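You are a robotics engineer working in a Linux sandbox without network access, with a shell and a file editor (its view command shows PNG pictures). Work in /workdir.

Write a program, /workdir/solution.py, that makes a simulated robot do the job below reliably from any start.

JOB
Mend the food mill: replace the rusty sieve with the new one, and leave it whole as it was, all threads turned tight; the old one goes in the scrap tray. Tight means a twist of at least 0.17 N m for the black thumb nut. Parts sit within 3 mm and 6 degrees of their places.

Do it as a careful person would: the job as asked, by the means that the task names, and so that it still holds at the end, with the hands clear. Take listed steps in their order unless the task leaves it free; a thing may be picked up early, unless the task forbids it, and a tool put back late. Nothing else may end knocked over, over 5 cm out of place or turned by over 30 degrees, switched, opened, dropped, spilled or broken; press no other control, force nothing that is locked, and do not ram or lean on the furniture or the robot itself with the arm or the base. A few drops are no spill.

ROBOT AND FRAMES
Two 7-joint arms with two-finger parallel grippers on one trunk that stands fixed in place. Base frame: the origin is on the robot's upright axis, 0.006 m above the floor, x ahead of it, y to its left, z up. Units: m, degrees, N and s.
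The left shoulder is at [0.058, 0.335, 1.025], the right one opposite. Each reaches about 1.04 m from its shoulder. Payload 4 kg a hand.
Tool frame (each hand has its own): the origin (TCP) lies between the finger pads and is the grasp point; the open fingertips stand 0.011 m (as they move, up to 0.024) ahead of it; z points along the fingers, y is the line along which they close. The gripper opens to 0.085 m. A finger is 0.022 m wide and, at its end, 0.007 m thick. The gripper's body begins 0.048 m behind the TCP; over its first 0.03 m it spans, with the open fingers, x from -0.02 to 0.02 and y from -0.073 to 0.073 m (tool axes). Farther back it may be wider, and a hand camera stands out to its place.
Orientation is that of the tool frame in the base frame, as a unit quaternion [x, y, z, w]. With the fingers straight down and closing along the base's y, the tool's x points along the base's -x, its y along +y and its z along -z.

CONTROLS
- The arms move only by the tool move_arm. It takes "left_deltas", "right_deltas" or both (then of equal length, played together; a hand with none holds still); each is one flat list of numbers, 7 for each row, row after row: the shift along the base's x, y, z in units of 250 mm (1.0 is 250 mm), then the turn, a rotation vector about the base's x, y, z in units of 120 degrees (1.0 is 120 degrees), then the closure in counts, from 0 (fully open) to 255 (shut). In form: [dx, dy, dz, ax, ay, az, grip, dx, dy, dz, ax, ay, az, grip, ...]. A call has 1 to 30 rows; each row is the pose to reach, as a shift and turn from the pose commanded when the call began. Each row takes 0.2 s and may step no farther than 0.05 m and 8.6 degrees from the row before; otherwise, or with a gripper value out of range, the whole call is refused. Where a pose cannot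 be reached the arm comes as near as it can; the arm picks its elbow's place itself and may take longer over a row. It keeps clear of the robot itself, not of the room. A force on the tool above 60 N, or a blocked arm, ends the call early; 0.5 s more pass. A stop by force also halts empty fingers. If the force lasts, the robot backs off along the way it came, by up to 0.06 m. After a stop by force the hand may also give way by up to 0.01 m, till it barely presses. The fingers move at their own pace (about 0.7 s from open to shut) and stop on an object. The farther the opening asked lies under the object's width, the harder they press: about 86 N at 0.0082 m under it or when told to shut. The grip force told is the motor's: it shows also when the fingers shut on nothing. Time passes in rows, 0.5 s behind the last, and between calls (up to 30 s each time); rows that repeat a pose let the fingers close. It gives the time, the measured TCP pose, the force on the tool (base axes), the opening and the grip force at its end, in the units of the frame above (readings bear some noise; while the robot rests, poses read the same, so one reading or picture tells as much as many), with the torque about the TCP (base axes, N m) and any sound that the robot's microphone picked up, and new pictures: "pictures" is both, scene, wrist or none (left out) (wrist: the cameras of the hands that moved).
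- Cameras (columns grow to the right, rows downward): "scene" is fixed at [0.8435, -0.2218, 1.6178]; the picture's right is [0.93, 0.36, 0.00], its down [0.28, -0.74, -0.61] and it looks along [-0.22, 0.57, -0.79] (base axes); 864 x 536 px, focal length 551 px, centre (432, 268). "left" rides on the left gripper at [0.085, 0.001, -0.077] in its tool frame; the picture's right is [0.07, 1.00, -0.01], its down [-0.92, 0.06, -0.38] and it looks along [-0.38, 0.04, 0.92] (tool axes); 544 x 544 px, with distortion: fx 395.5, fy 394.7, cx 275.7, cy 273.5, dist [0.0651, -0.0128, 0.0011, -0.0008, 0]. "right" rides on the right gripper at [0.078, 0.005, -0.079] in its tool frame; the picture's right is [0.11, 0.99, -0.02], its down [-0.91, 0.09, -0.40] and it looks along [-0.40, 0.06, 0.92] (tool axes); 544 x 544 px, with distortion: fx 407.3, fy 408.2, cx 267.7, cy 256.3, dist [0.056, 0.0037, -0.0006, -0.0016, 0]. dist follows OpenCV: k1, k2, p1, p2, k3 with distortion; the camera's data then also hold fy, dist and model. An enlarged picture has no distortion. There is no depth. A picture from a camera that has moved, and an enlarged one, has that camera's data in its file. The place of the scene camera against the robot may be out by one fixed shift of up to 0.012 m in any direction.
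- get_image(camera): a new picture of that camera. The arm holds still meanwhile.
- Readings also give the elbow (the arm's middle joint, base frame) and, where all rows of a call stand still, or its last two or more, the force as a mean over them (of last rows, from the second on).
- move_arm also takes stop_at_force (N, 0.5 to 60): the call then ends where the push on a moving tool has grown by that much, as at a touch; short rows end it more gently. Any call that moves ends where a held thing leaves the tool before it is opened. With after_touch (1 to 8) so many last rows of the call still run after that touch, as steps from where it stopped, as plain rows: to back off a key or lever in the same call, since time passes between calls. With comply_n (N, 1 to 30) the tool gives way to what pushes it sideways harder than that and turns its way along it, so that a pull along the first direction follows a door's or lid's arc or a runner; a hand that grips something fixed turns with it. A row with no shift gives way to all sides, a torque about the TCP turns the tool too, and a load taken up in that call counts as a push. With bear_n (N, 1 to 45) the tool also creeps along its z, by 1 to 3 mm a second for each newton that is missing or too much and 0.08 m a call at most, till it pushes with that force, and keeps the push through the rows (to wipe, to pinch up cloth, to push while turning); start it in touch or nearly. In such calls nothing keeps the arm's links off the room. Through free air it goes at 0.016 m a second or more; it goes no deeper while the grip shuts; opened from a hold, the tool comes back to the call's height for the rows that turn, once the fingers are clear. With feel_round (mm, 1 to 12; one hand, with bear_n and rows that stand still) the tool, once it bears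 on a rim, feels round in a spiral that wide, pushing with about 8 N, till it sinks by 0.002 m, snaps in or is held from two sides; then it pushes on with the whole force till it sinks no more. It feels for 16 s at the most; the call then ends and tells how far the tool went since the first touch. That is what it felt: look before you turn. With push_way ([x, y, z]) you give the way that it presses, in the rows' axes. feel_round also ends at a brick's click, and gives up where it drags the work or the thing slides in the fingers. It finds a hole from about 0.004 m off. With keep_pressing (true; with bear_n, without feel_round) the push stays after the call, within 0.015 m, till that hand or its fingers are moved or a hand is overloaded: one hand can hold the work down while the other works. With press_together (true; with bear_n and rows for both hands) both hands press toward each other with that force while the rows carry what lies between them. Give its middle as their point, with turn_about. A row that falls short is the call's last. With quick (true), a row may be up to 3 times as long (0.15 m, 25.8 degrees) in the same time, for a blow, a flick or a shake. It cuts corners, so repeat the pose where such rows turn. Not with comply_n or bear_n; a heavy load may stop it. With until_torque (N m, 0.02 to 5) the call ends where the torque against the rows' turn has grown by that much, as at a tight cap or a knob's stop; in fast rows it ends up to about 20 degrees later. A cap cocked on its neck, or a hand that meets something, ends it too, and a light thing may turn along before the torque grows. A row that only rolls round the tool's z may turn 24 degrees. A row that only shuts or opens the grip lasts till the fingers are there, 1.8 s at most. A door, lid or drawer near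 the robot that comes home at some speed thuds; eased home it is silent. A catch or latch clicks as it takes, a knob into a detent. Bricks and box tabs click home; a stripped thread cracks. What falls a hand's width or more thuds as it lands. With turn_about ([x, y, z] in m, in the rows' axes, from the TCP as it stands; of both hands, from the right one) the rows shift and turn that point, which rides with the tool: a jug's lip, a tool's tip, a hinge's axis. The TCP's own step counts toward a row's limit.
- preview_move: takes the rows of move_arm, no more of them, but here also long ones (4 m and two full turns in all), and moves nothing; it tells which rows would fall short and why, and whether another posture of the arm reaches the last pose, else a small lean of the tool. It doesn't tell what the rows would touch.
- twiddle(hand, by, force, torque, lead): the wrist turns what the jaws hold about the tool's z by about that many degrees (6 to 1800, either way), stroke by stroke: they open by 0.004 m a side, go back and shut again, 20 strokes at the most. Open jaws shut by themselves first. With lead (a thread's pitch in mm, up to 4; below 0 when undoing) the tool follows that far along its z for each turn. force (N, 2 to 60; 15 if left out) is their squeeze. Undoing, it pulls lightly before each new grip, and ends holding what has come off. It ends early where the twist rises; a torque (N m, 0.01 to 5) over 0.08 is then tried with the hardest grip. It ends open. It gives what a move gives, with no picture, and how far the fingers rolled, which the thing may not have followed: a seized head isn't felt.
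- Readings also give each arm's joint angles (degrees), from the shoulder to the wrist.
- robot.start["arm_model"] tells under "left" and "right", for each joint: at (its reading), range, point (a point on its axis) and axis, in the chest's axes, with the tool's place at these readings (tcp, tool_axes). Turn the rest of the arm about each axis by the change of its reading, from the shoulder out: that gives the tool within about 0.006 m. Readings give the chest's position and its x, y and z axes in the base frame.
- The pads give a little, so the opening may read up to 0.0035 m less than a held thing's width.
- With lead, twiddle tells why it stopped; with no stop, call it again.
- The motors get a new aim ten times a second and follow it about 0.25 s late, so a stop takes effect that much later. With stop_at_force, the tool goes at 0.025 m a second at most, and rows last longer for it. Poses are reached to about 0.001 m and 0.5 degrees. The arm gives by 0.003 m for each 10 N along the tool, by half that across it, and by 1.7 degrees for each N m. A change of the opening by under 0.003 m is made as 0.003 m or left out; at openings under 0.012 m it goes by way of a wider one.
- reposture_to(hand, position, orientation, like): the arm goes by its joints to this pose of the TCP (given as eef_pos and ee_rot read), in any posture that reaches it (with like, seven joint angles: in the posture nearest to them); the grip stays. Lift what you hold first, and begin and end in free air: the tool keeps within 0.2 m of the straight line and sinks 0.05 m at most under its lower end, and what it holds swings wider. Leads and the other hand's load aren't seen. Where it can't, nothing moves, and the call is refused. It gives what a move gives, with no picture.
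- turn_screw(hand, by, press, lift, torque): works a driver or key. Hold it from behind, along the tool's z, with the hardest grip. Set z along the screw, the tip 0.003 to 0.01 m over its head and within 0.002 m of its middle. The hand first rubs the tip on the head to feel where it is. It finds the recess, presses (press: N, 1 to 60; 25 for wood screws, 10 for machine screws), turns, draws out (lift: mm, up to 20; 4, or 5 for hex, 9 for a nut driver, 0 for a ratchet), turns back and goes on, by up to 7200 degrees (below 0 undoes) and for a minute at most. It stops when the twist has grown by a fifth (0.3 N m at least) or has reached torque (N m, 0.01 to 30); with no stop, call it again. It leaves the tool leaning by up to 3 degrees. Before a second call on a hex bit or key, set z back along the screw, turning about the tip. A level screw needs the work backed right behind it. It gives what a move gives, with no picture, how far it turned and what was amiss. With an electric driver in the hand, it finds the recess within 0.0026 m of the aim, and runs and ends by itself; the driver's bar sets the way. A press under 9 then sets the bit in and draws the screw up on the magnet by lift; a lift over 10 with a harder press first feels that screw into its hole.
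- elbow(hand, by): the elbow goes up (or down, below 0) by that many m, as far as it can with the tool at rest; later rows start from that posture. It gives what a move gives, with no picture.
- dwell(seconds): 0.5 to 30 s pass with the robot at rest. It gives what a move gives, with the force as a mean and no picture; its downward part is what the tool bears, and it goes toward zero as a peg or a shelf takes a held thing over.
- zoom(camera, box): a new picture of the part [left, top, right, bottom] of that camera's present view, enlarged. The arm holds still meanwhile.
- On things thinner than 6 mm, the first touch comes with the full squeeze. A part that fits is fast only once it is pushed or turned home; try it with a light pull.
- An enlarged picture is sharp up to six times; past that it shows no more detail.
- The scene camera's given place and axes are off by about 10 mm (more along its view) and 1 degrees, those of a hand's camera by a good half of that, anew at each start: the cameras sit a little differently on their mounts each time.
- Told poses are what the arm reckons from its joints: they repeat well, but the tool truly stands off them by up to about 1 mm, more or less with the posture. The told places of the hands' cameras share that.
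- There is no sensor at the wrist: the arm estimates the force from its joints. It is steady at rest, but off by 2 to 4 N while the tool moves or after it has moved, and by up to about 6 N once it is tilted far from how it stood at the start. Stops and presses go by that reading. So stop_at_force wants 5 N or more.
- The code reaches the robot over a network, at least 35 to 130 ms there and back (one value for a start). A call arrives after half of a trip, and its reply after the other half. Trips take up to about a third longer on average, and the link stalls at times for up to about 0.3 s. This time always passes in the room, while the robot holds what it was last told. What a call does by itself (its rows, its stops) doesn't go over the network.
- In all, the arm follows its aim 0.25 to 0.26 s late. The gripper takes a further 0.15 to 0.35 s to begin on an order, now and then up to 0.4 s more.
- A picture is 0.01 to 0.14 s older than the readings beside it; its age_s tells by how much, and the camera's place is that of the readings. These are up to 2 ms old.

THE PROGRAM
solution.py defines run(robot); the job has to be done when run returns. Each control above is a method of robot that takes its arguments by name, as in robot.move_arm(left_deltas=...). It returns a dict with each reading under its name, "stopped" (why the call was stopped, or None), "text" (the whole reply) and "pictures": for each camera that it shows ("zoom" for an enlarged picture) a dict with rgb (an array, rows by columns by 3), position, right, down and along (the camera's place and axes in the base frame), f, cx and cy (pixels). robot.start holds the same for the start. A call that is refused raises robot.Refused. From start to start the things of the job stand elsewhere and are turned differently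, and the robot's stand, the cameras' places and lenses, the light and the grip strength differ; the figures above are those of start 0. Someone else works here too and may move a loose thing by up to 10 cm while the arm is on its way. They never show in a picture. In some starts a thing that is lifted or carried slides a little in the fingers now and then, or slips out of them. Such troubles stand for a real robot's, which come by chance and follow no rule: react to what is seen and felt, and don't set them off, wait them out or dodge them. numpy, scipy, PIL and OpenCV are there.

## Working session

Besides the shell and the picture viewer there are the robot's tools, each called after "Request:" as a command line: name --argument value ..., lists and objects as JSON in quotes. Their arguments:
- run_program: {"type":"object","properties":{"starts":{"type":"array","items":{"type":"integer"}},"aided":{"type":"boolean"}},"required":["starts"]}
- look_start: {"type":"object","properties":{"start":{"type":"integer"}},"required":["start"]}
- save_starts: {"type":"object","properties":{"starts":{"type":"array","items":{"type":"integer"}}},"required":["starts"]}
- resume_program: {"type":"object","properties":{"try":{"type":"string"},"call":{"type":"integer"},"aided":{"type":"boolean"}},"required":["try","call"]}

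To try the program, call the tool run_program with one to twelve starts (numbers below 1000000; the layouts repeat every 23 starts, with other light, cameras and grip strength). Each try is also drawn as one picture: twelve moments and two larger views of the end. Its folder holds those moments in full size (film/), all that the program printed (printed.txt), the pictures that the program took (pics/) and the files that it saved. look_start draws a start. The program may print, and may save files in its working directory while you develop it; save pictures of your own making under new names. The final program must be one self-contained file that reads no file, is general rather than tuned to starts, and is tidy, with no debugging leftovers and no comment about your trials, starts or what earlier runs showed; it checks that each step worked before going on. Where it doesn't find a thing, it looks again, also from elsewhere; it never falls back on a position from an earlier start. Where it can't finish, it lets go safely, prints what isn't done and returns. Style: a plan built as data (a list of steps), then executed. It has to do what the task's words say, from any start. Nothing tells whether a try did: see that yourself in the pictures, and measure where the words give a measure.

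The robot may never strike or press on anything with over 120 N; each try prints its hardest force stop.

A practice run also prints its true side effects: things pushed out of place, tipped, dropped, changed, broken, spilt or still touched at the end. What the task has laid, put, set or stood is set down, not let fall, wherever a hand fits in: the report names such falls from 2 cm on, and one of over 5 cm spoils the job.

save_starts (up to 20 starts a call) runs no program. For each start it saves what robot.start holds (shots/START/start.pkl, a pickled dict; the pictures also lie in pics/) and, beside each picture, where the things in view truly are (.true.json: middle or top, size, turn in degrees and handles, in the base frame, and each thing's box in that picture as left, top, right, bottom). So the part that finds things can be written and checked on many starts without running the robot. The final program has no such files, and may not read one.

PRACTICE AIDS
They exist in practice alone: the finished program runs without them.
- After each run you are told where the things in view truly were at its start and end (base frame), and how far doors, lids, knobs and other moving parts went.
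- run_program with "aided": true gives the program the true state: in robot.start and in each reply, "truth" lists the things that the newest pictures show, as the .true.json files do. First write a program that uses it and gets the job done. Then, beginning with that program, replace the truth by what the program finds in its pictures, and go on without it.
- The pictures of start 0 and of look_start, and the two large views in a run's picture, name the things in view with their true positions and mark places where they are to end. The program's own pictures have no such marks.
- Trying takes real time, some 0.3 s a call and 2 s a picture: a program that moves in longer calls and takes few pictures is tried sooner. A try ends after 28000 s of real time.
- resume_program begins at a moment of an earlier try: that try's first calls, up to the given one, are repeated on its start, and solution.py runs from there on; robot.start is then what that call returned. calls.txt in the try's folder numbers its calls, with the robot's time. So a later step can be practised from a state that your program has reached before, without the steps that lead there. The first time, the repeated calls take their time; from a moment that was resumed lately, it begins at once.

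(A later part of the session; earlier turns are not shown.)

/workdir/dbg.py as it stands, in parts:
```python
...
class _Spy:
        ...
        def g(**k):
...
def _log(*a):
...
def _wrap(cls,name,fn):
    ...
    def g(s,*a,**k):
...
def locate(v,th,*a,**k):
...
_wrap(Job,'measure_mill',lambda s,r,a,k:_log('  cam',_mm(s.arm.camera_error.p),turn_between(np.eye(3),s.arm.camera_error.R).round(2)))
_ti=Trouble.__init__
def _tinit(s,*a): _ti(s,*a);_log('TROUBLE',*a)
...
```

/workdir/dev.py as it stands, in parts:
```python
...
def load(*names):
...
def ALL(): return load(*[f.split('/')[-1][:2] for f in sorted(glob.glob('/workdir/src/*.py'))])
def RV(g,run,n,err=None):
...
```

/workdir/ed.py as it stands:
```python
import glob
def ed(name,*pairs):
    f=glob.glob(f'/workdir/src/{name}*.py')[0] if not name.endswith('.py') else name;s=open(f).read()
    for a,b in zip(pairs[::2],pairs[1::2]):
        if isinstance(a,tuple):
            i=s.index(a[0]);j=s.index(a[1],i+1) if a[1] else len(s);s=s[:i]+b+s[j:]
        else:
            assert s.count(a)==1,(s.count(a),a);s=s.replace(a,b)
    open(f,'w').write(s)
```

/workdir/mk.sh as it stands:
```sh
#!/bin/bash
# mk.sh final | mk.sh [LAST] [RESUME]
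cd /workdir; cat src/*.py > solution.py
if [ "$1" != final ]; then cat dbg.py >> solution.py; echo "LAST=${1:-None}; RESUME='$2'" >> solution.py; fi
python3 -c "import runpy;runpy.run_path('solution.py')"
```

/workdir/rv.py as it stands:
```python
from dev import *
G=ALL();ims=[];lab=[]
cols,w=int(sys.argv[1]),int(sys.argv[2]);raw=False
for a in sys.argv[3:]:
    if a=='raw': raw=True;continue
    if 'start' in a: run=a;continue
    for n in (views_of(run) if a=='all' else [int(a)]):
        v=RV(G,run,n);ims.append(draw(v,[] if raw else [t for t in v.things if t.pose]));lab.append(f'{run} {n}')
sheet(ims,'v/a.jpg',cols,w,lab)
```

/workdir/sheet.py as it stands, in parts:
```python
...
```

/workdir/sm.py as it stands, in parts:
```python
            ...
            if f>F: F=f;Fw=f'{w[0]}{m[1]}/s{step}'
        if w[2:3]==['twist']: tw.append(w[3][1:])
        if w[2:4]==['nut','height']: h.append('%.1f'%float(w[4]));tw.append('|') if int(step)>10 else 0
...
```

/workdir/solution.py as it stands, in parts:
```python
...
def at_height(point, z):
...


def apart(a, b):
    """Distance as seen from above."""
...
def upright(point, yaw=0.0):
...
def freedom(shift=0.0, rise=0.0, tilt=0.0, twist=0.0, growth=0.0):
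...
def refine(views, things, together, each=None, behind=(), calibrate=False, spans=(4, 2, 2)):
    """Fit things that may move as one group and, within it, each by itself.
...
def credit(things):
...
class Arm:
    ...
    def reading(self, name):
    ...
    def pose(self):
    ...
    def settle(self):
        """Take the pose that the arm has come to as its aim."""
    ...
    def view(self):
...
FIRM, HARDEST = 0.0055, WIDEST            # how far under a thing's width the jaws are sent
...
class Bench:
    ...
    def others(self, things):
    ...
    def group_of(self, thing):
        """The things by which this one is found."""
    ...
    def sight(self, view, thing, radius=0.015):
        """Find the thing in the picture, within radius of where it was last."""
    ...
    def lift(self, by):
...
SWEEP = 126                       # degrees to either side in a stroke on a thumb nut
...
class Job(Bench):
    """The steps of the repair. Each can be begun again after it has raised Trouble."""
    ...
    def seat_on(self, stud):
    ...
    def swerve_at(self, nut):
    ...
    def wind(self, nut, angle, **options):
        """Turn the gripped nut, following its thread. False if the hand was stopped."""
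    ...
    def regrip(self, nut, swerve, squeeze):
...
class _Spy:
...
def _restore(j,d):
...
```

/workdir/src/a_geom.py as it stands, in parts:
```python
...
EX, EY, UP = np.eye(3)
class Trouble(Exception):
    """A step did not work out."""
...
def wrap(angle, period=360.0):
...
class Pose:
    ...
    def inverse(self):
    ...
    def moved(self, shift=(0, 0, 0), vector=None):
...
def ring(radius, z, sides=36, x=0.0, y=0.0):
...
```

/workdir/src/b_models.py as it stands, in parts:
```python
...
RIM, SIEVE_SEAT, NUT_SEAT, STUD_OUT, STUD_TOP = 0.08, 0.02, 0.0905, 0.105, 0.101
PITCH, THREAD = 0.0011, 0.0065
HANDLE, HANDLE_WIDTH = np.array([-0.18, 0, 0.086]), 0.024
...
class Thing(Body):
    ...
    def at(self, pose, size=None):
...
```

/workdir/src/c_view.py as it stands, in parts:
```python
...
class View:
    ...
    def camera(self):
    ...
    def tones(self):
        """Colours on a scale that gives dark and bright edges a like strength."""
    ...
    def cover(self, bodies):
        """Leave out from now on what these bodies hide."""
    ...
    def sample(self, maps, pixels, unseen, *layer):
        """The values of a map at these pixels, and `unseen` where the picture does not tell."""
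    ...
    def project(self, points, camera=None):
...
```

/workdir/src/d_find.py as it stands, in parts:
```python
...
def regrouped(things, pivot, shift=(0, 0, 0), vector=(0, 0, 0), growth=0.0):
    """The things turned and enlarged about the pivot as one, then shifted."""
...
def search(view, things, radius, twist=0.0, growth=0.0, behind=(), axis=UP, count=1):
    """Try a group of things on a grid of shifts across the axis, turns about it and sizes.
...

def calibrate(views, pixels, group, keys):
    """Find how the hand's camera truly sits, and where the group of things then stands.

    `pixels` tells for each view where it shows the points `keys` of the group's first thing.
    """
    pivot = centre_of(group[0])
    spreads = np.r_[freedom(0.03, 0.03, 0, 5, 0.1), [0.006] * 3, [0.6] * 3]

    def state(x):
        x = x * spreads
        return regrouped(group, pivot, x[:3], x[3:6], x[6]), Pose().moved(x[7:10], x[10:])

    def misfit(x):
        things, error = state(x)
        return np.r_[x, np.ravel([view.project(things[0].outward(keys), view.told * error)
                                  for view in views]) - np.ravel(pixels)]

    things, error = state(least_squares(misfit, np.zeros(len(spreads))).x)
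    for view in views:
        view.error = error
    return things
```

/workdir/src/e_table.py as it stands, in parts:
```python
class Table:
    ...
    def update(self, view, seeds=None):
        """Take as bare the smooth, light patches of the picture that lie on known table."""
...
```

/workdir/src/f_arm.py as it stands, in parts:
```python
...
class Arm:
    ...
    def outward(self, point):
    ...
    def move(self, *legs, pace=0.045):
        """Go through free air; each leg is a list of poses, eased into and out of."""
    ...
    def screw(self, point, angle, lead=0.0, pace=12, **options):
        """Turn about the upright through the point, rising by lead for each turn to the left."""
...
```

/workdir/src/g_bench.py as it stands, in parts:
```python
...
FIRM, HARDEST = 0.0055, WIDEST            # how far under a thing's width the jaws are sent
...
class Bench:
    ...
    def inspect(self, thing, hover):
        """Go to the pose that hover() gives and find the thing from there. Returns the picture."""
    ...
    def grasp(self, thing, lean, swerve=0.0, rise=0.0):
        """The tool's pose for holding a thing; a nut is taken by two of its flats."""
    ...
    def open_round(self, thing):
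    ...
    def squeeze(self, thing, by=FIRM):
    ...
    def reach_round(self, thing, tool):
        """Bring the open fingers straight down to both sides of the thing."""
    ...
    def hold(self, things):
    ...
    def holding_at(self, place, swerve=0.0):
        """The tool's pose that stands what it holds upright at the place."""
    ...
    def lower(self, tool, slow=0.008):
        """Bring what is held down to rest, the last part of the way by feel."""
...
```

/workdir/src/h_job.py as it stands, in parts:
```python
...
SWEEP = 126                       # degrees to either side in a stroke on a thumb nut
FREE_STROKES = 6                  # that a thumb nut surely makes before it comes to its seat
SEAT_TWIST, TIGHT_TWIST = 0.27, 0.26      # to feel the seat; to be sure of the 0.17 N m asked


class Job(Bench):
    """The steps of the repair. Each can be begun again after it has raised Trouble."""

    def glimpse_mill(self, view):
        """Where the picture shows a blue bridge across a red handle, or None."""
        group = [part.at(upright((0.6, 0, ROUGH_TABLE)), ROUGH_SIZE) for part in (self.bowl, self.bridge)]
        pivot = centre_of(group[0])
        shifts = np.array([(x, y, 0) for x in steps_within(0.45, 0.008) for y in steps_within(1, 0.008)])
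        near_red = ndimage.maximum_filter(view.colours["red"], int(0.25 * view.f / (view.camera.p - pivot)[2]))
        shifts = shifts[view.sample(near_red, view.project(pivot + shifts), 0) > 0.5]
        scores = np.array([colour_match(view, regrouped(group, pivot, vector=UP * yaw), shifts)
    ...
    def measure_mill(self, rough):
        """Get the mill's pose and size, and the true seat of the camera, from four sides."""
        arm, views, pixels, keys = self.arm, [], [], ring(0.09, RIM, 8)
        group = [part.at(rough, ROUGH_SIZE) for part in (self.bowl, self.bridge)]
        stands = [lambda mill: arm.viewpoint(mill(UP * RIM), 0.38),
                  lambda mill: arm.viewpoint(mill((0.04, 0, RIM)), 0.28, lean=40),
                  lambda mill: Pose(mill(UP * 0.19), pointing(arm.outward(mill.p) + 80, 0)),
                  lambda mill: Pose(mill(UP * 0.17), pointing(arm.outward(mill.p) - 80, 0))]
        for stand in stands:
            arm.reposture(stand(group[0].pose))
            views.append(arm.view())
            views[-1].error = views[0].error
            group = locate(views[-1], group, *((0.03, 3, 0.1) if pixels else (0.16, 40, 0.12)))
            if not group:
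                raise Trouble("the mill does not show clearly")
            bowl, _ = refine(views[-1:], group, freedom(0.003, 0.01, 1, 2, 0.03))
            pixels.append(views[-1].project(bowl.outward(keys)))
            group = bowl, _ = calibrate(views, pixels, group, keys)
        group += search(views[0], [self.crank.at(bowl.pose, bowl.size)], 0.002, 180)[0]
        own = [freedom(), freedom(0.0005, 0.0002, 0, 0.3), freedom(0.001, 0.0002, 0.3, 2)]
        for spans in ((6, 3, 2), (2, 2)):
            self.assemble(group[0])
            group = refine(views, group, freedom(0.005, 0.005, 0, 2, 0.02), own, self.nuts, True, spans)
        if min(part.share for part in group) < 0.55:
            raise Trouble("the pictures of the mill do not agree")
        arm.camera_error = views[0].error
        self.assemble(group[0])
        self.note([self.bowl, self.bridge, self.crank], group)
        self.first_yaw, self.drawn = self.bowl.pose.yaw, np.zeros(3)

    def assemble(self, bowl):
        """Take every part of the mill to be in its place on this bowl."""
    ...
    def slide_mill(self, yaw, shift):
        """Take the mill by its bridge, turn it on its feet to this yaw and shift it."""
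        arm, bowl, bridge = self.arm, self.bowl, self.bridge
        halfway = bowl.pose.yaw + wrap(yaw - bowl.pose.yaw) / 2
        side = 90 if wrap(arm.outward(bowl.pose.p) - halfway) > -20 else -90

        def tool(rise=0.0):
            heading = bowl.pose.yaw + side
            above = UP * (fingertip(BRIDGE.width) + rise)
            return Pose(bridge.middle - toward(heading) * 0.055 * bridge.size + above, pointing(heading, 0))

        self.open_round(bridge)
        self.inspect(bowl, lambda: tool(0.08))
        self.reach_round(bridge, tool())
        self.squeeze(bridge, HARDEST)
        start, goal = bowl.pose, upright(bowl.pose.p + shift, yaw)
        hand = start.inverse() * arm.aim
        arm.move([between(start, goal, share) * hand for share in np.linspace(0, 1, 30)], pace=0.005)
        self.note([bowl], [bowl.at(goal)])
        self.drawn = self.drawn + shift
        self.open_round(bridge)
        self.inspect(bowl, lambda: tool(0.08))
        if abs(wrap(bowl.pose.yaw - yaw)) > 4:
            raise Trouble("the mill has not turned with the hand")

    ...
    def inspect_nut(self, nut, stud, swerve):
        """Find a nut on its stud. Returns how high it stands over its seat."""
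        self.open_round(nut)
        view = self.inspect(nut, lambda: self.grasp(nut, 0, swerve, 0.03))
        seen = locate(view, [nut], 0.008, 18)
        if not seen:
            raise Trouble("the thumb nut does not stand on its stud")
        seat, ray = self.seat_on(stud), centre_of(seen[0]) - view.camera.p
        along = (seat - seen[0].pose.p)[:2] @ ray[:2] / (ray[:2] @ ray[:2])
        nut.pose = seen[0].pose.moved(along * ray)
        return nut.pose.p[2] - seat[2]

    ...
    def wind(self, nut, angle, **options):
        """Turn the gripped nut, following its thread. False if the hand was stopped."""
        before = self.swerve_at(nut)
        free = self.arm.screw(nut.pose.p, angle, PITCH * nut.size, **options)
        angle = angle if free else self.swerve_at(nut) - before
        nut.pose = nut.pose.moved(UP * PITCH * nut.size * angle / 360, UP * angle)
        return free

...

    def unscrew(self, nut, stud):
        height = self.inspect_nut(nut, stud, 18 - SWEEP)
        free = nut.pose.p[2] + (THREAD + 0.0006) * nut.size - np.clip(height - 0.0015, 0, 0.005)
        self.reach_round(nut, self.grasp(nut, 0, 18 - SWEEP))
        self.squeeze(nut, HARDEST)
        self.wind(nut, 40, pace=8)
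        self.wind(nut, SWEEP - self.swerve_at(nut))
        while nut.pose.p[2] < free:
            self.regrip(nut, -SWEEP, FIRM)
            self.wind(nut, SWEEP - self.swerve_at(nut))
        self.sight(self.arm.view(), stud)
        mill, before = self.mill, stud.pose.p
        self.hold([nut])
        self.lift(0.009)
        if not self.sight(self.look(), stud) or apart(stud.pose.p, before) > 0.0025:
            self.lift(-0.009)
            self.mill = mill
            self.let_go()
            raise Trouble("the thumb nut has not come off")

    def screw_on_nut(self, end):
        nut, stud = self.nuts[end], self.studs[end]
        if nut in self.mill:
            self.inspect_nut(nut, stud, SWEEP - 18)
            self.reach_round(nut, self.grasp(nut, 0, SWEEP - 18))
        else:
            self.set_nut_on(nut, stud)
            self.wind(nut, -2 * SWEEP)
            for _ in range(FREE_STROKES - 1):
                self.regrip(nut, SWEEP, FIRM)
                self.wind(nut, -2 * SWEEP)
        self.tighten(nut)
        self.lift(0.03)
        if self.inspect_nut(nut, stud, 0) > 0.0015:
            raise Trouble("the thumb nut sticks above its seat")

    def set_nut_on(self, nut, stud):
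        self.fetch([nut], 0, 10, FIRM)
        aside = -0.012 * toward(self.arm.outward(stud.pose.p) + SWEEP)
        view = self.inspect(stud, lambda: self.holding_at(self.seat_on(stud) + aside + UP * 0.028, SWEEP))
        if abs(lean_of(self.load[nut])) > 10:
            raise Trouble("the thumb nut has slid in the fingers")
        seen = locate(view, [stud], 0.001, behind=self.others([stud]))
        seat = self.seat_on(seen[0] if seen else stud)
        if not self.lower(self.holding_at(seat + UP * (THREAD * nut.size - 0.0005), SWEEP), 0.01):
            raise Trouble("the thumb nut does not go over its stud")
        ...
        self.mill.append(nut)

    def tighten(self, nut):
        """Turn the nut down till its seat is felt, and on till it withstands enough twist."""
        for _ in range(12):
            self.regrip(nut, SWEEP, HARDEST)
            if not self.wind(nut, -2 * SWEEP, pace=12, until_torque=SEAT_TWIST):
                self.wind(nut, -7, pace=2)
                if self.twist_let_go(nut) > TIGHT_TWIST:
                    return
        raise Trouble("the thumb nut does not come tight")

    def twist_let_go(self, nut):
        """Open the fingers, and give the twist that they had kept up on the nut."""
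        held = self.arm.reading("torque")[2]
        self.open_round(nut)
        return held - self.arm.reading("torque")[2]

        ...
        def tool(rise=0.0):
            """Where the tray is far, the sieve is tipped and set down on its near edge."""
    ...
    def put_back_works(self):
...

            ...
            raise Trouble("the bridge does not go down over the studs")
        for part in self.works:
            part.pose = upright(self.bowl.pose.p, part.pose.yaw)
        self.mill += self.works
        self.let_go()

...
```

```bash
cd /workdir && awk '$1>=128 && $1<=151' runs/032_start3/log.txt | grep -v "seen stud\|seen bridge" | cut -c1-140; python3 rv.py 3 420 032_start3 132 134 140
```

```text
128 358     grip 1 l p(623.7 534.2 845.9) e(-0.1 0.0 0.2) r0.2 F[-1, 0, 0] Tz-0.03 w35.2 g0 j[-4, 52, 34, 69, -28, 67, -108]
129 363     screw 22 l p(623.4 534.4 845.2) e(-0.4 0.2 -0.5) r0.3 F[-1, 0, 0] Tz0.02 w35.2 g0 j[-32, 52, -26, 67, 23, 66, 112]
130 365     grip 1 l p(623.7 534.5 846.2) e(-0.1 0.3 0.5) r0.2 F[0, -1, -1] Tz-0.02 w24.0 g34 j[-32, 52, -26, 67, 23, 66, 112]
131 370     screw 22 l p(623.9 534.1 846.8) e(0.1 -0.1 0.4) r0.2 F[0, 0, 0] Tz0.02 w24.0 g35 j[-4, 52, 34, 69, -28, 67, -108]
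132 370   view
132 370   seen bowl (551.0 600.6 728.3) yaw 47.3 tilt 0.0 size 0.935 share 0.88
132 370   held thumb nut (0.2 -0.2 24.0) [-0.001  0.002 -1.   ]
133 372     move 2 l p(623.4 534.4 853.7) e(-0.4 0.2 -1.7) r0.5 F[-1, -1, -7] Tz-0.09 w24.0 g35 j[-4, 51, 34, 69, -28, 67, -108]
134 372   view
134 372   seen thumb nut (622.2 534.9 826.2) yaw 73.4 tilt 0.4 size 0.935 share 0.47 err(-0.8 -0.0 0.6) true yaw 19.0 tilt 2
134 372   held thumb nut (1.5 -0.3 24.2) [-0.001  0.002 -1.   ]
134 372   NOT SIGHTED stud
135 376     move 2 l p(624.2 533.7 850.1) e(0.4 -0.5 3.7) r0.2 F[-2, -2, 2] Tz0.03 w24.0 g35 j[-4, 52, 34, 68, -28, 68, -108]
136 377     grip 1 l p(623.6 534.1 846.8) e(-0.2 -0.1 0.4) r0.4 F[0, 0, 0] Tz-0.03 w34.8 g0 j[-4, 52, 34, 69, -29, 67, -107]
137 378     move 4 l p(623.7 534.5 876.7) e(-0.1 0.3 0.3) r0.3 F[-1, 0, -1] Tz-0.13 w34.8 g0 j[-4, 50, 34, 67, -28, 71, -108]
137 378 TROUBLE the thumb nut has not come off
138 379     grip 1 l p(623.7 534.5 876.3) e(-0.1 0.3 -0.1) r0.3 F[-1, 0, -1] Tz-0.14 w44.9 g0 j[-4, 50, 34, 67, -28, 71, -108]
139 380     move 4 l p(623.9 534.3 906.9) e(0.1 0.1 0.5) r0.4 F[0, 0, -1] Tz-0.21 w44.9 g0 j[-4, 48, 35, 64, -27, 75, -109]
139 380 STEP 5 take off the second thumb nut real 777
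140 382     grip 1 l p(624.0 534.3 906.8) e(0.2 0.1 0.4) r0.4 F[0, 0, -1] Tz-0.22 w34.8 g0 j[-4, 48, 35, 64, -27, 75, -109]
141 388     move 27 l p(622.5 534.7 879.7) e(-0.3 0.4 0.1) r0.3 F[-1, 0, 0] Tz0.00 w34.8 g0 j[-28, 48, -16, 65, 13, 68, 82]
142 388   view
142 388   seen bowl (549.9 601.7 728.3) yaw 47.6 tilt 0.0 size 0.935 share 0.75
142 388   nut height 6.91 (622.6 535.6 819.9) off stud (0.2 0.1 6.9) [([0.623, 0.534, 0.83], 19.0), ([0.293, 0.69, 0.738], -141.0)]
143 390     move 2 l p(622.3 535.6 870.4) e(-0.3 0.0 -0.4) r0.2 F[0, 0, -1] Tz0.12 w34.8 g0 j[-28, 49, -16, 66, 13, 67, 82]
144 392     feel 9 l p(622.3 535.6 846.8) e(-0.3 0.0 0.0) r0.2 F[-1, 0, 1] Tz0.10 w34.8 g0 j[-28, 50, -16, 68, 13, 64, 82]
145 394     grip 1 l p(622.4 535.7 846.6) e(-0.2 0.1 -0.2) r0.3 F[0, 0, 1] Tz0.10 w24.0 g60 j[-28, 50, -16, 68, 13, 64, 82]
146 396     screw 6 l p(622.5 535.5 847.5) e(-0.1 -0.1 0.6) r0.4 F[-2, -1, 0] Tz-0.01 w24.0 g60 j[-23, 50, -6, 67, 5, 64, 47]
147 399     screw 15 l p(622.2 535.7 847.8) e(-0.4 0.1 0.4) r0.3 F[0, -1, 0] Tz-0.05 w24.0 g59 j[-3, 52, 36, 69, -30, 68, -107]
148 400     grip 1 l p(621.9 535.8 846.9) e(-0.7 0.2 -0.5) r0.2 F[0, -1, 0] Tz-0.04 w34.8 g0 j[-3, 52, 36, 69, -30, 67, -107]
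149 405     screw 22 l p(622.7 535.0 847.8) e(0.1 -0.6 0.4) r0.5 F[-1, 0, 0] Tz-0.05 w34.8 g0 j[-32, 52, -25, 68, 21, 65, 113]
150 406     grip 1 l p(622.4 535.7 847.7) e(-0.2 0.1 0.3) r0.2 F[-1, 0, 0] Tz-0.14 w18.7 g0 j[-32, 52, -25, 67, 21, 65, 113]
150 406 TROUBLE the fingers have missed the thumb nut
151 407     grip 1 l p(622.4 535.6 847.6) e(-0.2 0.0 0.2) r0.2 F[0, 0, 0] Tz-0.14 w29.7 g0 j[-32, 52, -25, 67, 21, 65, 113]Traceback (most recent call last):
  File "/workdir/rv.py", line 8, in <module>
    v=RV(G,run,n);ims.append(draw(v,[] if raw else [t for t in v.things if t.pose]));lab.append(f'{run} {n}')
  File "/workdir/dev.py", line 27, in RV
    d=P(glob.glob(f'/workdir/runs/{run}/v{n:03d}.pkl')[0]);Pose=g['Pose'];R=d['told'][1]
        ~~~~~~~~~~~~~~~~~~~~~~~~~~~~~~~~~~~~~~~~~~~~~~^^^
IndexError: list index out of range
```

View /workdir/v/a.jpg

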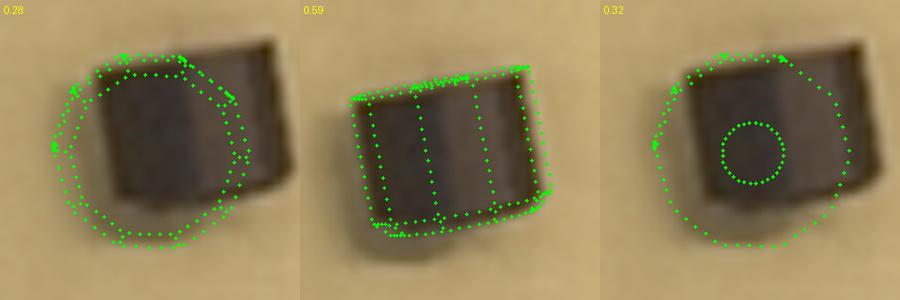

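```bash
cd /workdir && python3 - <<'E'
import re,glob
for d in sorted(glob.glob('runs/032_*')+glob.glob('runs/027_*')):
    o='';on=False
    for l in open(d+'/log.txt'):
        w=l.split()
        if ' STEP ' in l: on=w[3] in '45';o+='\n   ' if on else ''
        if not on: continue
        if w[2:4]==['nut','height']: o+='h%s '%w[4];n=0
        if w[2:4]==['seen','bowl']: sz=l.split('size ')[1][:5]
        m=re.search(r'screw (\d+).*F\[(.*?)\] Tz(\S+) w\S+ g(\d+)',l)
        if m and m[4]!='0': o+='%s/%s '%(m[3].replace('0.','.'),m[2].split(', ')[2]);n+=1
        m=re.search(r'move 2 .*F\[(.*?)\] Tz(\S+) w\S+ g(\d+)',l)
        if m and m[3]!='0': o+='LIFT n%d F%s g%s '%(n,m[1].split(', ')[2],m[3])
    if o.strip(): print(d[5:],sz,o[:330])
E
python3 rv.py 3 420 raw 032_start3 132 134 142
```

```text
027_start17 0.993 
   h0.72 -.05/3 .01/0 -.07/5 -.11/1 -.09/0 -.02/2 -.12/1 -.01/2 -.07/1 -.06/2 -.08/1 LIFT n11 F0 g56 
   h0.46 -.03/2 .03/0 .01/2 -.18/2 -.07/2 -.01/1 -.02/4 -.03/1 -.01/1 .03/2 -.04/1 LIFT n11 F1 g57 
027_start22 1.002 
   h1.02 .11/2 -.09/0 .09/2 .05/2 .08/0 .09/0 .19/0 -.05/0 -.01/2 .11/2 .02/-1 LIFT n11 F-1 g46 
   h-0.77 -.03/2 .08/1 .10/1 .01/0 .07/1 .00/2 .07/-1 -.05/2 -.05/1 .07/0 .03/2 LIFT n11 F-1 g46 
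027_start5 0.930 
   h0.43 -.24/1 -.17/-1 -.15/2 -.26/0 -.12/1 -.06/1 -.11/1 -.18/1 -.21/1 -.05/-1 -.01/0 LIFT n11 F1 g23 
   h0.23 -.01/0 -.04/2 -.19/0 -.12/1 -.15/1 -.32/-2 -.18/2 -.10/1 -.10/-1 -.10/-2 -.11/0 LIFT n11 F-1 g19 
032_start0 0.927 
   h0.42 .06/3 .09/3 .18/2 .19/0 .19/0 .11/2 .14/1 .08/1 .08/0 .11/0 .19/0 LIFT n11 F-1 g49 
   h-0.56 .18/1 .10/1 .23/0 .20/1 .12/1 .06/2 .09/1 .14/0 .20/0 .16/0 .20/1 LIFT n11 F-1 g42 
032_start1 0.968 
   h0.49 -.04/2 .06/0 -.03/0 -.12/0 -.22/1 -.08/1 -.09/1 .03/0 -.02/0 -.03/-1 -.01/0 LIFT n11 F0 g22 
   h-0.07 -.07/0 -.04/0 -.14/-1 -.15/0 -.08/0 -.01/1 -.04/1 -.17/-1 -.02/1 -.07/0 -.07/0 LIFT n11 F-1 g23 
032_start17 0.992 
   h0.67 -.05/2 -.05/2 -.06/0 -.10/0 -.10/2 -.09/0 -.02/2 -.05/1 -.04/2 .00/2 -.06/1 LIFT n11 F0 g55 
   h0.39 -.01/2 .09/2 -.06/2 -.02/1 -.11/1 -.05/1 -.01/1 -.14/3 -.09/0 .08/1 -.02/2 LIFT n11 F2 g57 
032_start18 0.920 
   h-0.43 .03/1 -.26/1 -.06/1 -.24/0 -.17/1 -.14/1 .08/0 -.22/2 -.14/0 -.16/-1 .08/0 LIFT n11 F0 g25 
   h0.87 .03/0 .08/0 -.14/0 -.19/0 -.08/-1 -.05/0 .02/0 .04/1 -.02/-1 -.05/0 -.17/0 LIFT n11 F0 g19 
032_start3 0.935 
   h0.76 .14/0 .04/0 -.06/0 -.08/0 -.04/0 -.10/-1 .05/-1 .07/0 -.01/-2 .04/1 -.05/-1 LIFT n11 F-2 g35 
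   h-0.57 .06/-1 .06/0 -.01/-1 .00/-1 -.09/0 -.03/-1 .00/-1 -.12/0 .11/0 -.01/0 .02/0 LIFT n11 F-7 g35 LIFT n11 F2 g35 
   h6.91 -.01/0 -.05/0 
   
   
   
   
032_start6 0.969 
   h-0.66 .05/-1 .15/0 .13/-1 -.07/-2 .02/-1 .28/0 .24/-1 .11/-2 .11/-1 .12/0 -.01/2 LIFT n11 F-1 g19 
   h0.42 .15/-2 .14/0 .18/0 .11/0 .10/4 .02/0 .10/0 .14/0 .24/1 .23/0 .43/0 LIFT n11 F0 g18 
```

View /workdir/v/a.jpg

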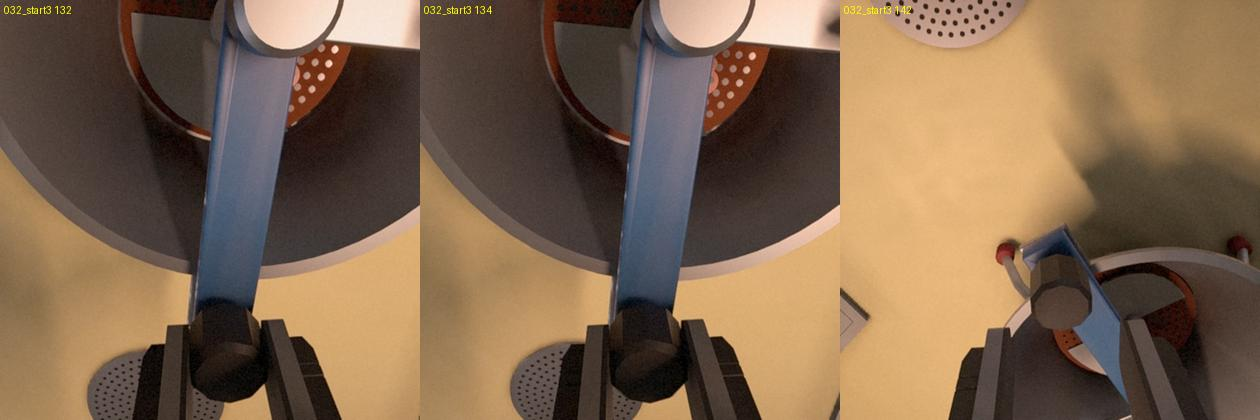

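```bash
cd /workdir && python3 - <<'E'
import re,glob
for d in sorted(glob.glob('runs/032_*')):
    o='';on=False;row=None
    for l in open(d+'/log.txt'):
        w=l.split()
        if ' STEP ' in l:
            if on: o+=' %.2f turns (z %.1f)'%(n/360,z0-z)
            on=w[3] in('12','13');n=0;z0=None
        if not on: continue
        if w[2:4]==['seen','bowl']: sz=l.split('size ')[1][:5]
        if 'stopped in row' in l: row=int(l.split('row ')[1].split()[0])
        m=re.search(r'(screw|feel) (\d+) . p\(\S+ \S+ (\S+)\).* g(\d+)',l)
        if m and m[4]!='0':
            z=float(m[3])
            if m[1]=='feel': z0=z
            else: n+=(row-1)*11.5 if row else 252 if int(m[2])>10 else 7;row=None
    if o: print(d[5:],sz,o)
E
cat > exp2.py <<'E'

def run(robot):
    global _S
    _S=_Spy(robot);d=pickle.load(open('/workdir/runs/'+RESUME,'rb'));now=robot.start;_S.start=d['start']
    j=_S.job=Job(_S);_restore(j,d);a=j.arm;a.reply=now;a.settle();a.asked=0.0255*j.bowl.size-FIRM
    nut,stud=j.nuts[1],j.studs[1];nut.pose=upright(at_height(a.pose.p,j.seat_on(stud)[2]+0.005),a.pose.yaw);n=1746
    try:
      for k in range(10):
        j.sight(a.view(),stud);before=stud.pose.p;F0=a.reading('ft_force')[2];z0=a.pose.p[2]
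        j.lift(0.003);F1=a.reading('ft_force')[2];z1=a.pose.p[2];v=a.view()
        g=j.group_of(stud);s=refine([v],g,freedom(0.001,0.002,1),behind=j.others(g),spans=(8,4,2))
        t=min([t for t in _S.truth if 'nut' in t['name']],key=lambda t:apart(t['centre'],nut.pose.p))
        rise=j.seat_on(s[g.index(stud)])[2]-j.seat_on(stud)[2]
        print('%.2f dF %.1f dz %.1f rise %.1f cr %.2f'%(n/360,F1-F0,1000*(z1-z0),1000*rise,credit(s)),t['centre'][2],t['tilt'])
        j.lift(-0.003)
        if j.swerve_at(nut)>60: j.regrip(nut,-SWEEP,FIRM)
        j.wind(nut,126);n+=126
    except Exception: print(traceback.format_exc()[-200:])
E
./mk.sh None 032_start3/state5.pkl; cat exp2.py >> solution.py; awk '$1==119' runs/032_start3/log.txt | cut -c1-120
```

```text
032_start0 0.927  5.84 turns (z 5.6) 5.89 turns (z 6.0)
032_start1 0.968  5.30 turns (z 4.8) 5.35 turns (z 4.9)
032_start17 0.992  7.34 turns (z 8.7) 7.37 turns (z 9.0)
032_start18 0.920  6.03 turns (z 5.9) 6.14 turns (z 5.4)
032_start6 0.969  6.06 turns (z 5.3) 6.00 turns (z 5.2)
119 330     screw 22 l p(624.0 533.9 844.5) e(0.2 -0.3 0.2) r0.3 F[1, 0, 0] Tz-0.12 w24.0 g35 j[-4, 52, 33, 69, -28, 67,
```

Request:
resume_program --try "032_start3" --call 119 --aided true

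```text
start 3: the program ran to its end; ended at 427 s after 63 calls; force stops 0; side effects: fm bowl is still touched; picture: runs/033_start3/film.png
truly, at the start (base frame, m): food mill bowl middle [0.519, 0.642, 0.775], turned -51.0 degrees; new sieve middle [0.715, 0.417, 0.74], turned -41.0 degrees; mill paddle middle [0.553, 0.6, 0.789], turned -51.0 degrees; blue mill bridge middle [0.553, 0.6, 0.808], turned -51.0 degrees; black thumb nut middle [0.476, 0.539, 0.822], turned -51.0 degrees; black thumb nut middle [0.629, 0.661, 0.823], turned -112.0 degrees; mill crank middle [0.57, 0.578, 0.834], turned -51.0 degrees; rusty sieve middle [0.553, 0.6, 0.759], turned -51.0 degrees; scrap top [0.818, 0.312, 0.733], turned -51.0 degrees; tablecloth clip middle [0.665, -0.03, 0.751], turned 50.0 degrees
truly, at the end (base frame, m): food mill bowl middle [0.515, 0.562, 0.775], turned 48.0 degrees; new sieve middle [0.715, 0.417, 0.74], turned -41.0 degrees; mill paddle middle [0.551, 0.602, 0.789], turned 48.0 degrees; blue mill bridge middle [0.551, 0.602, 0.808], turned 48.0 degrees; black thumb nut middle [0.651, 0.677, 0.741], turned 50.0 degrees; black thumb nut middle [0.293, 0.69, 0.738], turned -141.0 degrees; mill crank middle [0.569, 0.623, 0.834], turned 48.0 degrees; rusty sieve middle [0.55, 0.602, 0.759], turned 48.0 degrees; scrap top [0.818, 0.312, 0.733], turned -51.0 degrees; leaflet middle [0.935, 0.605, 0.855], turned -40.0 degrees; scrap tray middle [0.818, 0.312, 0.74], turned -51.0 degrees
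4.85 dF -4.3 dz 1.2 rise 1.8 cr 0.86 0.828 0
5.20 dF -3.0 dz 0.5 rise 0.9 cr 0.80 0.827 0
5.55 dF -2.9 dz 0.5 rise 1.3 cr 0.82 0.828 0
5.90 dF -3.2 dz 0.3 rise 0.7 cr 0.78 0.828 0
6.25 dF -3.0 dz 0.5 rise 1.1 cr 0.81 0.828 0
6.60 dF -2.4 dz 0.1 rise -0.2 cr 0.79 0.828 0
6.95 dF -3.0 dz 0.0 rise 0.6 cr 0.81 0.829 0
7.30 dF -3.9 dz 1.6 rise -0.2 cr 0.74 0.83 1
7.65 dF -0.1 dz 2.7 rise 1.5 cr 0.85 0.832 0
ze)
    ~~~~~~~~~~~~^^^^^^^^^^^^^^
  File "solution.py", line 1142, in squeeze
    raise Trouble(f"the fingers have missed the {thing.name}")
<run_path>.Trouble: the fingers have missed the thumb nut
```

```bash
cd /workdir && cat > t21.py <<'E'
from dev import *
G=ALL();globals().update(G)
import re
for d in sorted(glob.glob('runs/032_*')):
    run=d[5:];L=open(d+'/log.txt').read()
    for m in re.finditer(r'\n(\d+) \d+   held thumb nut.*\n\d+ \d+     move 2 .*\n(\d+) \d+   view',L):
        o=[]
        for n in (int(m[1]),int(m[2])):
            v=RV(G,run,n);th=v.things;studs=[t for t in th if t.name=='stud'];stud=min(studs,key=lambda s:apart(s.pose.p,v.tool.p));bowl=th[0]
            g=[bowl,th[2],*studs];beh=[t for t in th if t.pose and t not in g];far=2*bowl.pose.p-stud.pose.p
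            for up in (0,0.0035,0.007):
                s=refine([v],regrouped(g,far,vector=np.degrees(np.cross(stud.pose.p-far,UP*up)/0.04)),freedom(0.0007,0.001,0.7,0.3),behind=beh,spans=(8,4,2))
                o.append('%.1f/%.2f'%(1000*(s[g.index(stud)].pose.p-stud.pose.p)[2],credit(s)))
            o.append('|')
        print(run,m[1],' '.join(o))
E
OMP_NUM_THREADS=1 python3 t21.py
```

```text
032_start0 77 -0.7/0.82 5.1/0.28 5.4/0.32 | -0.5/0.71 2.0/0.43 5.5/0.41 |
032_start0 132 0.3/0.90 1.4/0.87 2.9/0.86 | 0.0/0.86 1.2/0.88 2.6/0.83 |
032_start1 78 0.3/0.64 3.9/0.22 6.3/0.24 | 0.2/0.63 3.3/0.30 6.6/0.29 |
032_start1 132 0.1/0.65 2.0/0.68 4.6/0.52 | 0.5/0.70 2.5/0.72 5.2/0.58 |
032_start17 83 -0.1/0.79 2.1/0.47 6.9/0.21 | 0.0/0.72 2.0/0.45 7.3/0.24 |
032_start17 137 0.2/0.69 2.4/0.73 6.3/0.26 | 0.2/0.69 2.8/0.59 5.9/0.30 |
032_start18 79 0.1/0.70 1.7/0.41 5.8/0.26 | -0.3/0.68 1.7/0.45 6.0/0.30 |
032_start18 134 -1.4/0.71 1.1/0.70 6.2/0.29 | -0.4/0.68 0.8/0.63 4.7/0.50 |
032_start3 78 -0.1/0.68 2.7/0.29 6.3/0.25 | -0.7/0.65 4.6/0.32 5.4/0.33 |
032_start3 132 0.3/0.87 1.5/0.83 4.3/0.71 | -0.9/0.45 1.4/0.44 7.2/0.52 |
032_start6 83 -0.7/0.72 4.7/0.40 5.5/0.37 | 0.0/0.75 0.9/0.60 6.0/0.44 |
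032_start6 138 0.2/0.89 1.9/0.86 6.2/0.55 | -0.2/0.90 1.2/0.89 5.5/0.57 |
```

```bash
cd /workdir && cat > t21.py <<'E'
from dev import *
G=ALL();globals().update(G)
import re
for d in sorted(glob.glob('runs/032_*')+glob.glob('runs/027_*')):
    run=d[5:];L=open(d+'/log.txt').read();o=[]
    for m in re.finditer(r'\n(\d+) \d+   held thumb nut.*\n\d+ \d+     move 2 .*\n(\d+) \d+   view',L):
        a,b=RV(G,run,int(m[1])),RV(G,run,int(m[2]));b.cover(b.load);a.covered=b.covered
        stud=min([t for t in a.things if t.name=='stud'],key=lambda s:apart(s.pose.p,a.tool.p))
        pts=stud.outward(np.vstack([ring(r,RIM,90) for r in np.arange(0.012,0.04,0.001)]))
        was=a.sample(a.tones.mean(2),a.project(pts),np.nan)
        d=np.array([abs(b.sample(b.tones.mean(2),v.project(pts),np.nan)-was) for v in (b,a)]);d=d[:,~np.isnan(d).any(0)]
        o.append('%s n%d stayed %.3f followed %.3f'%(m[1],d.shape[1],*d.mean(1)))
    print(run,' | '.join(o))
E
OMP_NUM_THREADS=1 python3 t21.py
```

```text
027_start1 
027_start17 83 n1488 stayed 0.071 followed 0.243 | 135 n1465 stayed 0.086 followed 0.239
027_start22 77 n1433 stayed 0.036 followed 0.136 | 129 n1436 stayed 0.039 followed 0.079
027_start5 77 n1393 stayed 0.067 followed 0.178 | 129 n1432 stayed 0.054 followed 0.123
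032_start0 77 n1383 stayed 0.086 followed 0.176 | 132 n1405 stayed 0.040 followed 0.133
032_start1 78 n1327 stayed 0.046 followed 0.173 | 132 n1289 stayed 0.046 followed 0.098
032_start17 83 n1461 stayed 0.068 followed 0.246 | 137 n1455 stayed 0.073 followed 0.200
032_start18 79 n1403 stayed 0.075 followed 0.217 | 134 n1413 stayed 0.068 followed 0.195
032_start3 78 n1531 stayed 0.060 followed 0.188 | 132 n1503 stayed 0.095 followed 0.034
032_start6 83 n1266 stayed 0.043 followed 0.147 | 138 n1340 stayed 0.069 followed 0.128
```

```bash
cd /workdir && grep -c "comes_off" src/h_job.py; python3 - <<'E'
from ed import ed
ed('h_',
('    def unscrew(','    def screw_on_nut'),
'''    def unscrew(self, nut, stud):
        """Undo the nut stroke by stroke, and end holding it."""
        height = self.inspect_nut(nut, stud, 18 - SWEEP)
        seated = nut.pose.p[2] - max(height, 0)
        self.reach_round(nut, self.grasp(nut, 0, 18 - SWEEP))
        self.squeeze(nut, HARDEST)
        self.wind(nut, 40, pace=8)
        while nut.pose.p[2] < seated + 2 * THREAD:
            self.wind(nut, SWEEP - self.swerve_at(nut))
            if nut.pose.p[2] > seated + THREAD / 2 and self.comes_off(nut, stud):
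                return
            self.regrip(nut, -SWEEP, FIRM)
        raise Trouble("the thumb nut does not come off")

    def comes_off(self, nut, stud):
        """Pull lightly at the gripped nut, and keep it if the mill is seen to stay behind."""
        arm, start, before = self.arm, self.arm.aim, self.arm.view()
        held, level = arm.pose.inverse() * nut.pose, arm.pose.p[2]
        for pull, least in ((0.0035, 0.0013), (0.009, 0.005)):
            arm.move([start.moved(UP * pull)], pace=0.004)
            if arm.pose.p[2] - level < least:
                break
        else:
            after = arm.view()
            after.cover([nut.at(arm.pose * held)])
            around = np.vstack([ring(radius, RIM, 90) for radius in np.arange(0.012, 0.04, 0.001)])
            if has_stayed(before, after, stud.outward(around)):
                nut.pose = arm.pose * held
                self.hold([nut])
                return True
        arm.move([start], pace=0.003)
        return False

''',
'''        if not seen:
            raise Trouble("the thumb nut does not stand on its stud")''',
'''        if not seen:
            if locate(view, [stud], 0.001):
                self.mill.remove(nut)
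                nut.astray = True
            raise Trouble("the thumb nut does not stand on its stud")''',
('    def tighten(','    def twist_let_go'),
'''    def tighten(self, nut):
        """Turn the nut down till its seat is felt, and on till it withstands enough twist."""
        twist = 0.0
        for _ in range(16):
            self.regrip(nut, SWEEP, HARDEST)
            if twist > SNUG_TWIST:
                self.wind(nut, -12, pace=2)
            elif not self.wind(nut, -2 * SWEEP, until_torque=SEAT_TWIST):
                self.wind(nut, -7, pace=2)
            twist = self.twist_let_go(nut)
            if twist > TIGHT_TWIST:
                return
        raise Trouble("the thumb nut does not come tight")

''',
('SEAT_TWIST, TIGHT_TWIST =','\n\nclass Job'),
'''SEAT_TWIST = 0.27                 # the rise in N m that ends a stroke
SNUG_TWIST, TIGHT_TWIST = 0.08, 0.28      # the latter leaves a margin over the 0.17 N m asked for
''',
'FREE_STROKES = 6 ','FREE_STROKES = 5 ',
'''        self.first_yaw, self.drawn = self.bowl.pose.yaw, np.zeros(3)
''','''        self.first_yaw, self.drawn = self.bowl.pose.yaw, np.zeros(3)
        self.crank_turn = self.crank.pose.yaw - self.bowl.pose.yaw
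''',
'''        self.drawn = self.drawn + shift
        self.open_round(bridge)
        self.inspect(bowl, lambda: tool(0.08))
''','''        self.open_round(bridge)
        self.inspect(bowl, lambda: tool(0.08))
        self.drawn = self.drawn + (bowl.pose.p - start.p if apart(bowl.pose.p, goal.p) < 0.02 else shift)
''',
'''        for part in self.works:
            part.pose = upright(self.bowl.pose.p, part.pose.yaw)
''','''        yaw = self.bowl.pose.yaw + self.crank_turn
        if abs(wrap(yaw - self.crank.pose.yaw)) > 1.5:
            self.arm.screw(self.crank.middle, np.clip(wrap(yaw - self.crank.pose.yaw), -60, 60), pace=3)
        self.bridge.pose, self.crank.pose = self.bowl.pose, upright(self.bowl.pose.p, yaw)
''',
'''self.seat_on(seen[0] if seen else stud)
        if not self.lower(self.holding_at(seat + UP * (THREAD * nut.size - 0.0005), SWEEP), 0.01):''',
'''self.seat_on(seen[0] if seen else stud)
        if not self.lower(self.holding_at(seat + UP * (THREAD - 0.0007), SWEEP), 0.01):''',
'angle, PITCH * nut.size, **options)','angle, PITCH, **options)',
'UP * PITCH * nut.size * angle','UP * PITCH * angle')
ed('b_','PITCH, THREAD = 0.0011, 0.0065','PITCH, THREAD = 0.001, 0.0065            # the thread may be a third longer or shorter')
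ed('d_','def calibrate(','''def has_stayed(before, after, points):
    """Whether what shows at these points has kept its place rather than gone with the camera."""
    was = before.sample(before.tones.mean(2), before.project(points), np.nan)
    now = [after.sample(after.tones.mean(2), view.project(points), np.nan) for view in (after, before)]
    stayed, followed = np.abs(now - was)
    return np.nanmean(followed - stayed) > 0


def calibrate(''')
ed('dbg.py',"_ti=Trouble","_wrap(Job,'comes_off',lambda s,r,a,k:_log('  off',r))\n_ti=Trouble")
ed('sm.py',"        if w[2:3]==['twist']","        if w[2:3]==['off']: h[-1]+='-+'[w[3]=='True']\n        if w[2:3]==['twist']")
E
./mk.sh None && echo ok
```

```text
0
ok
```

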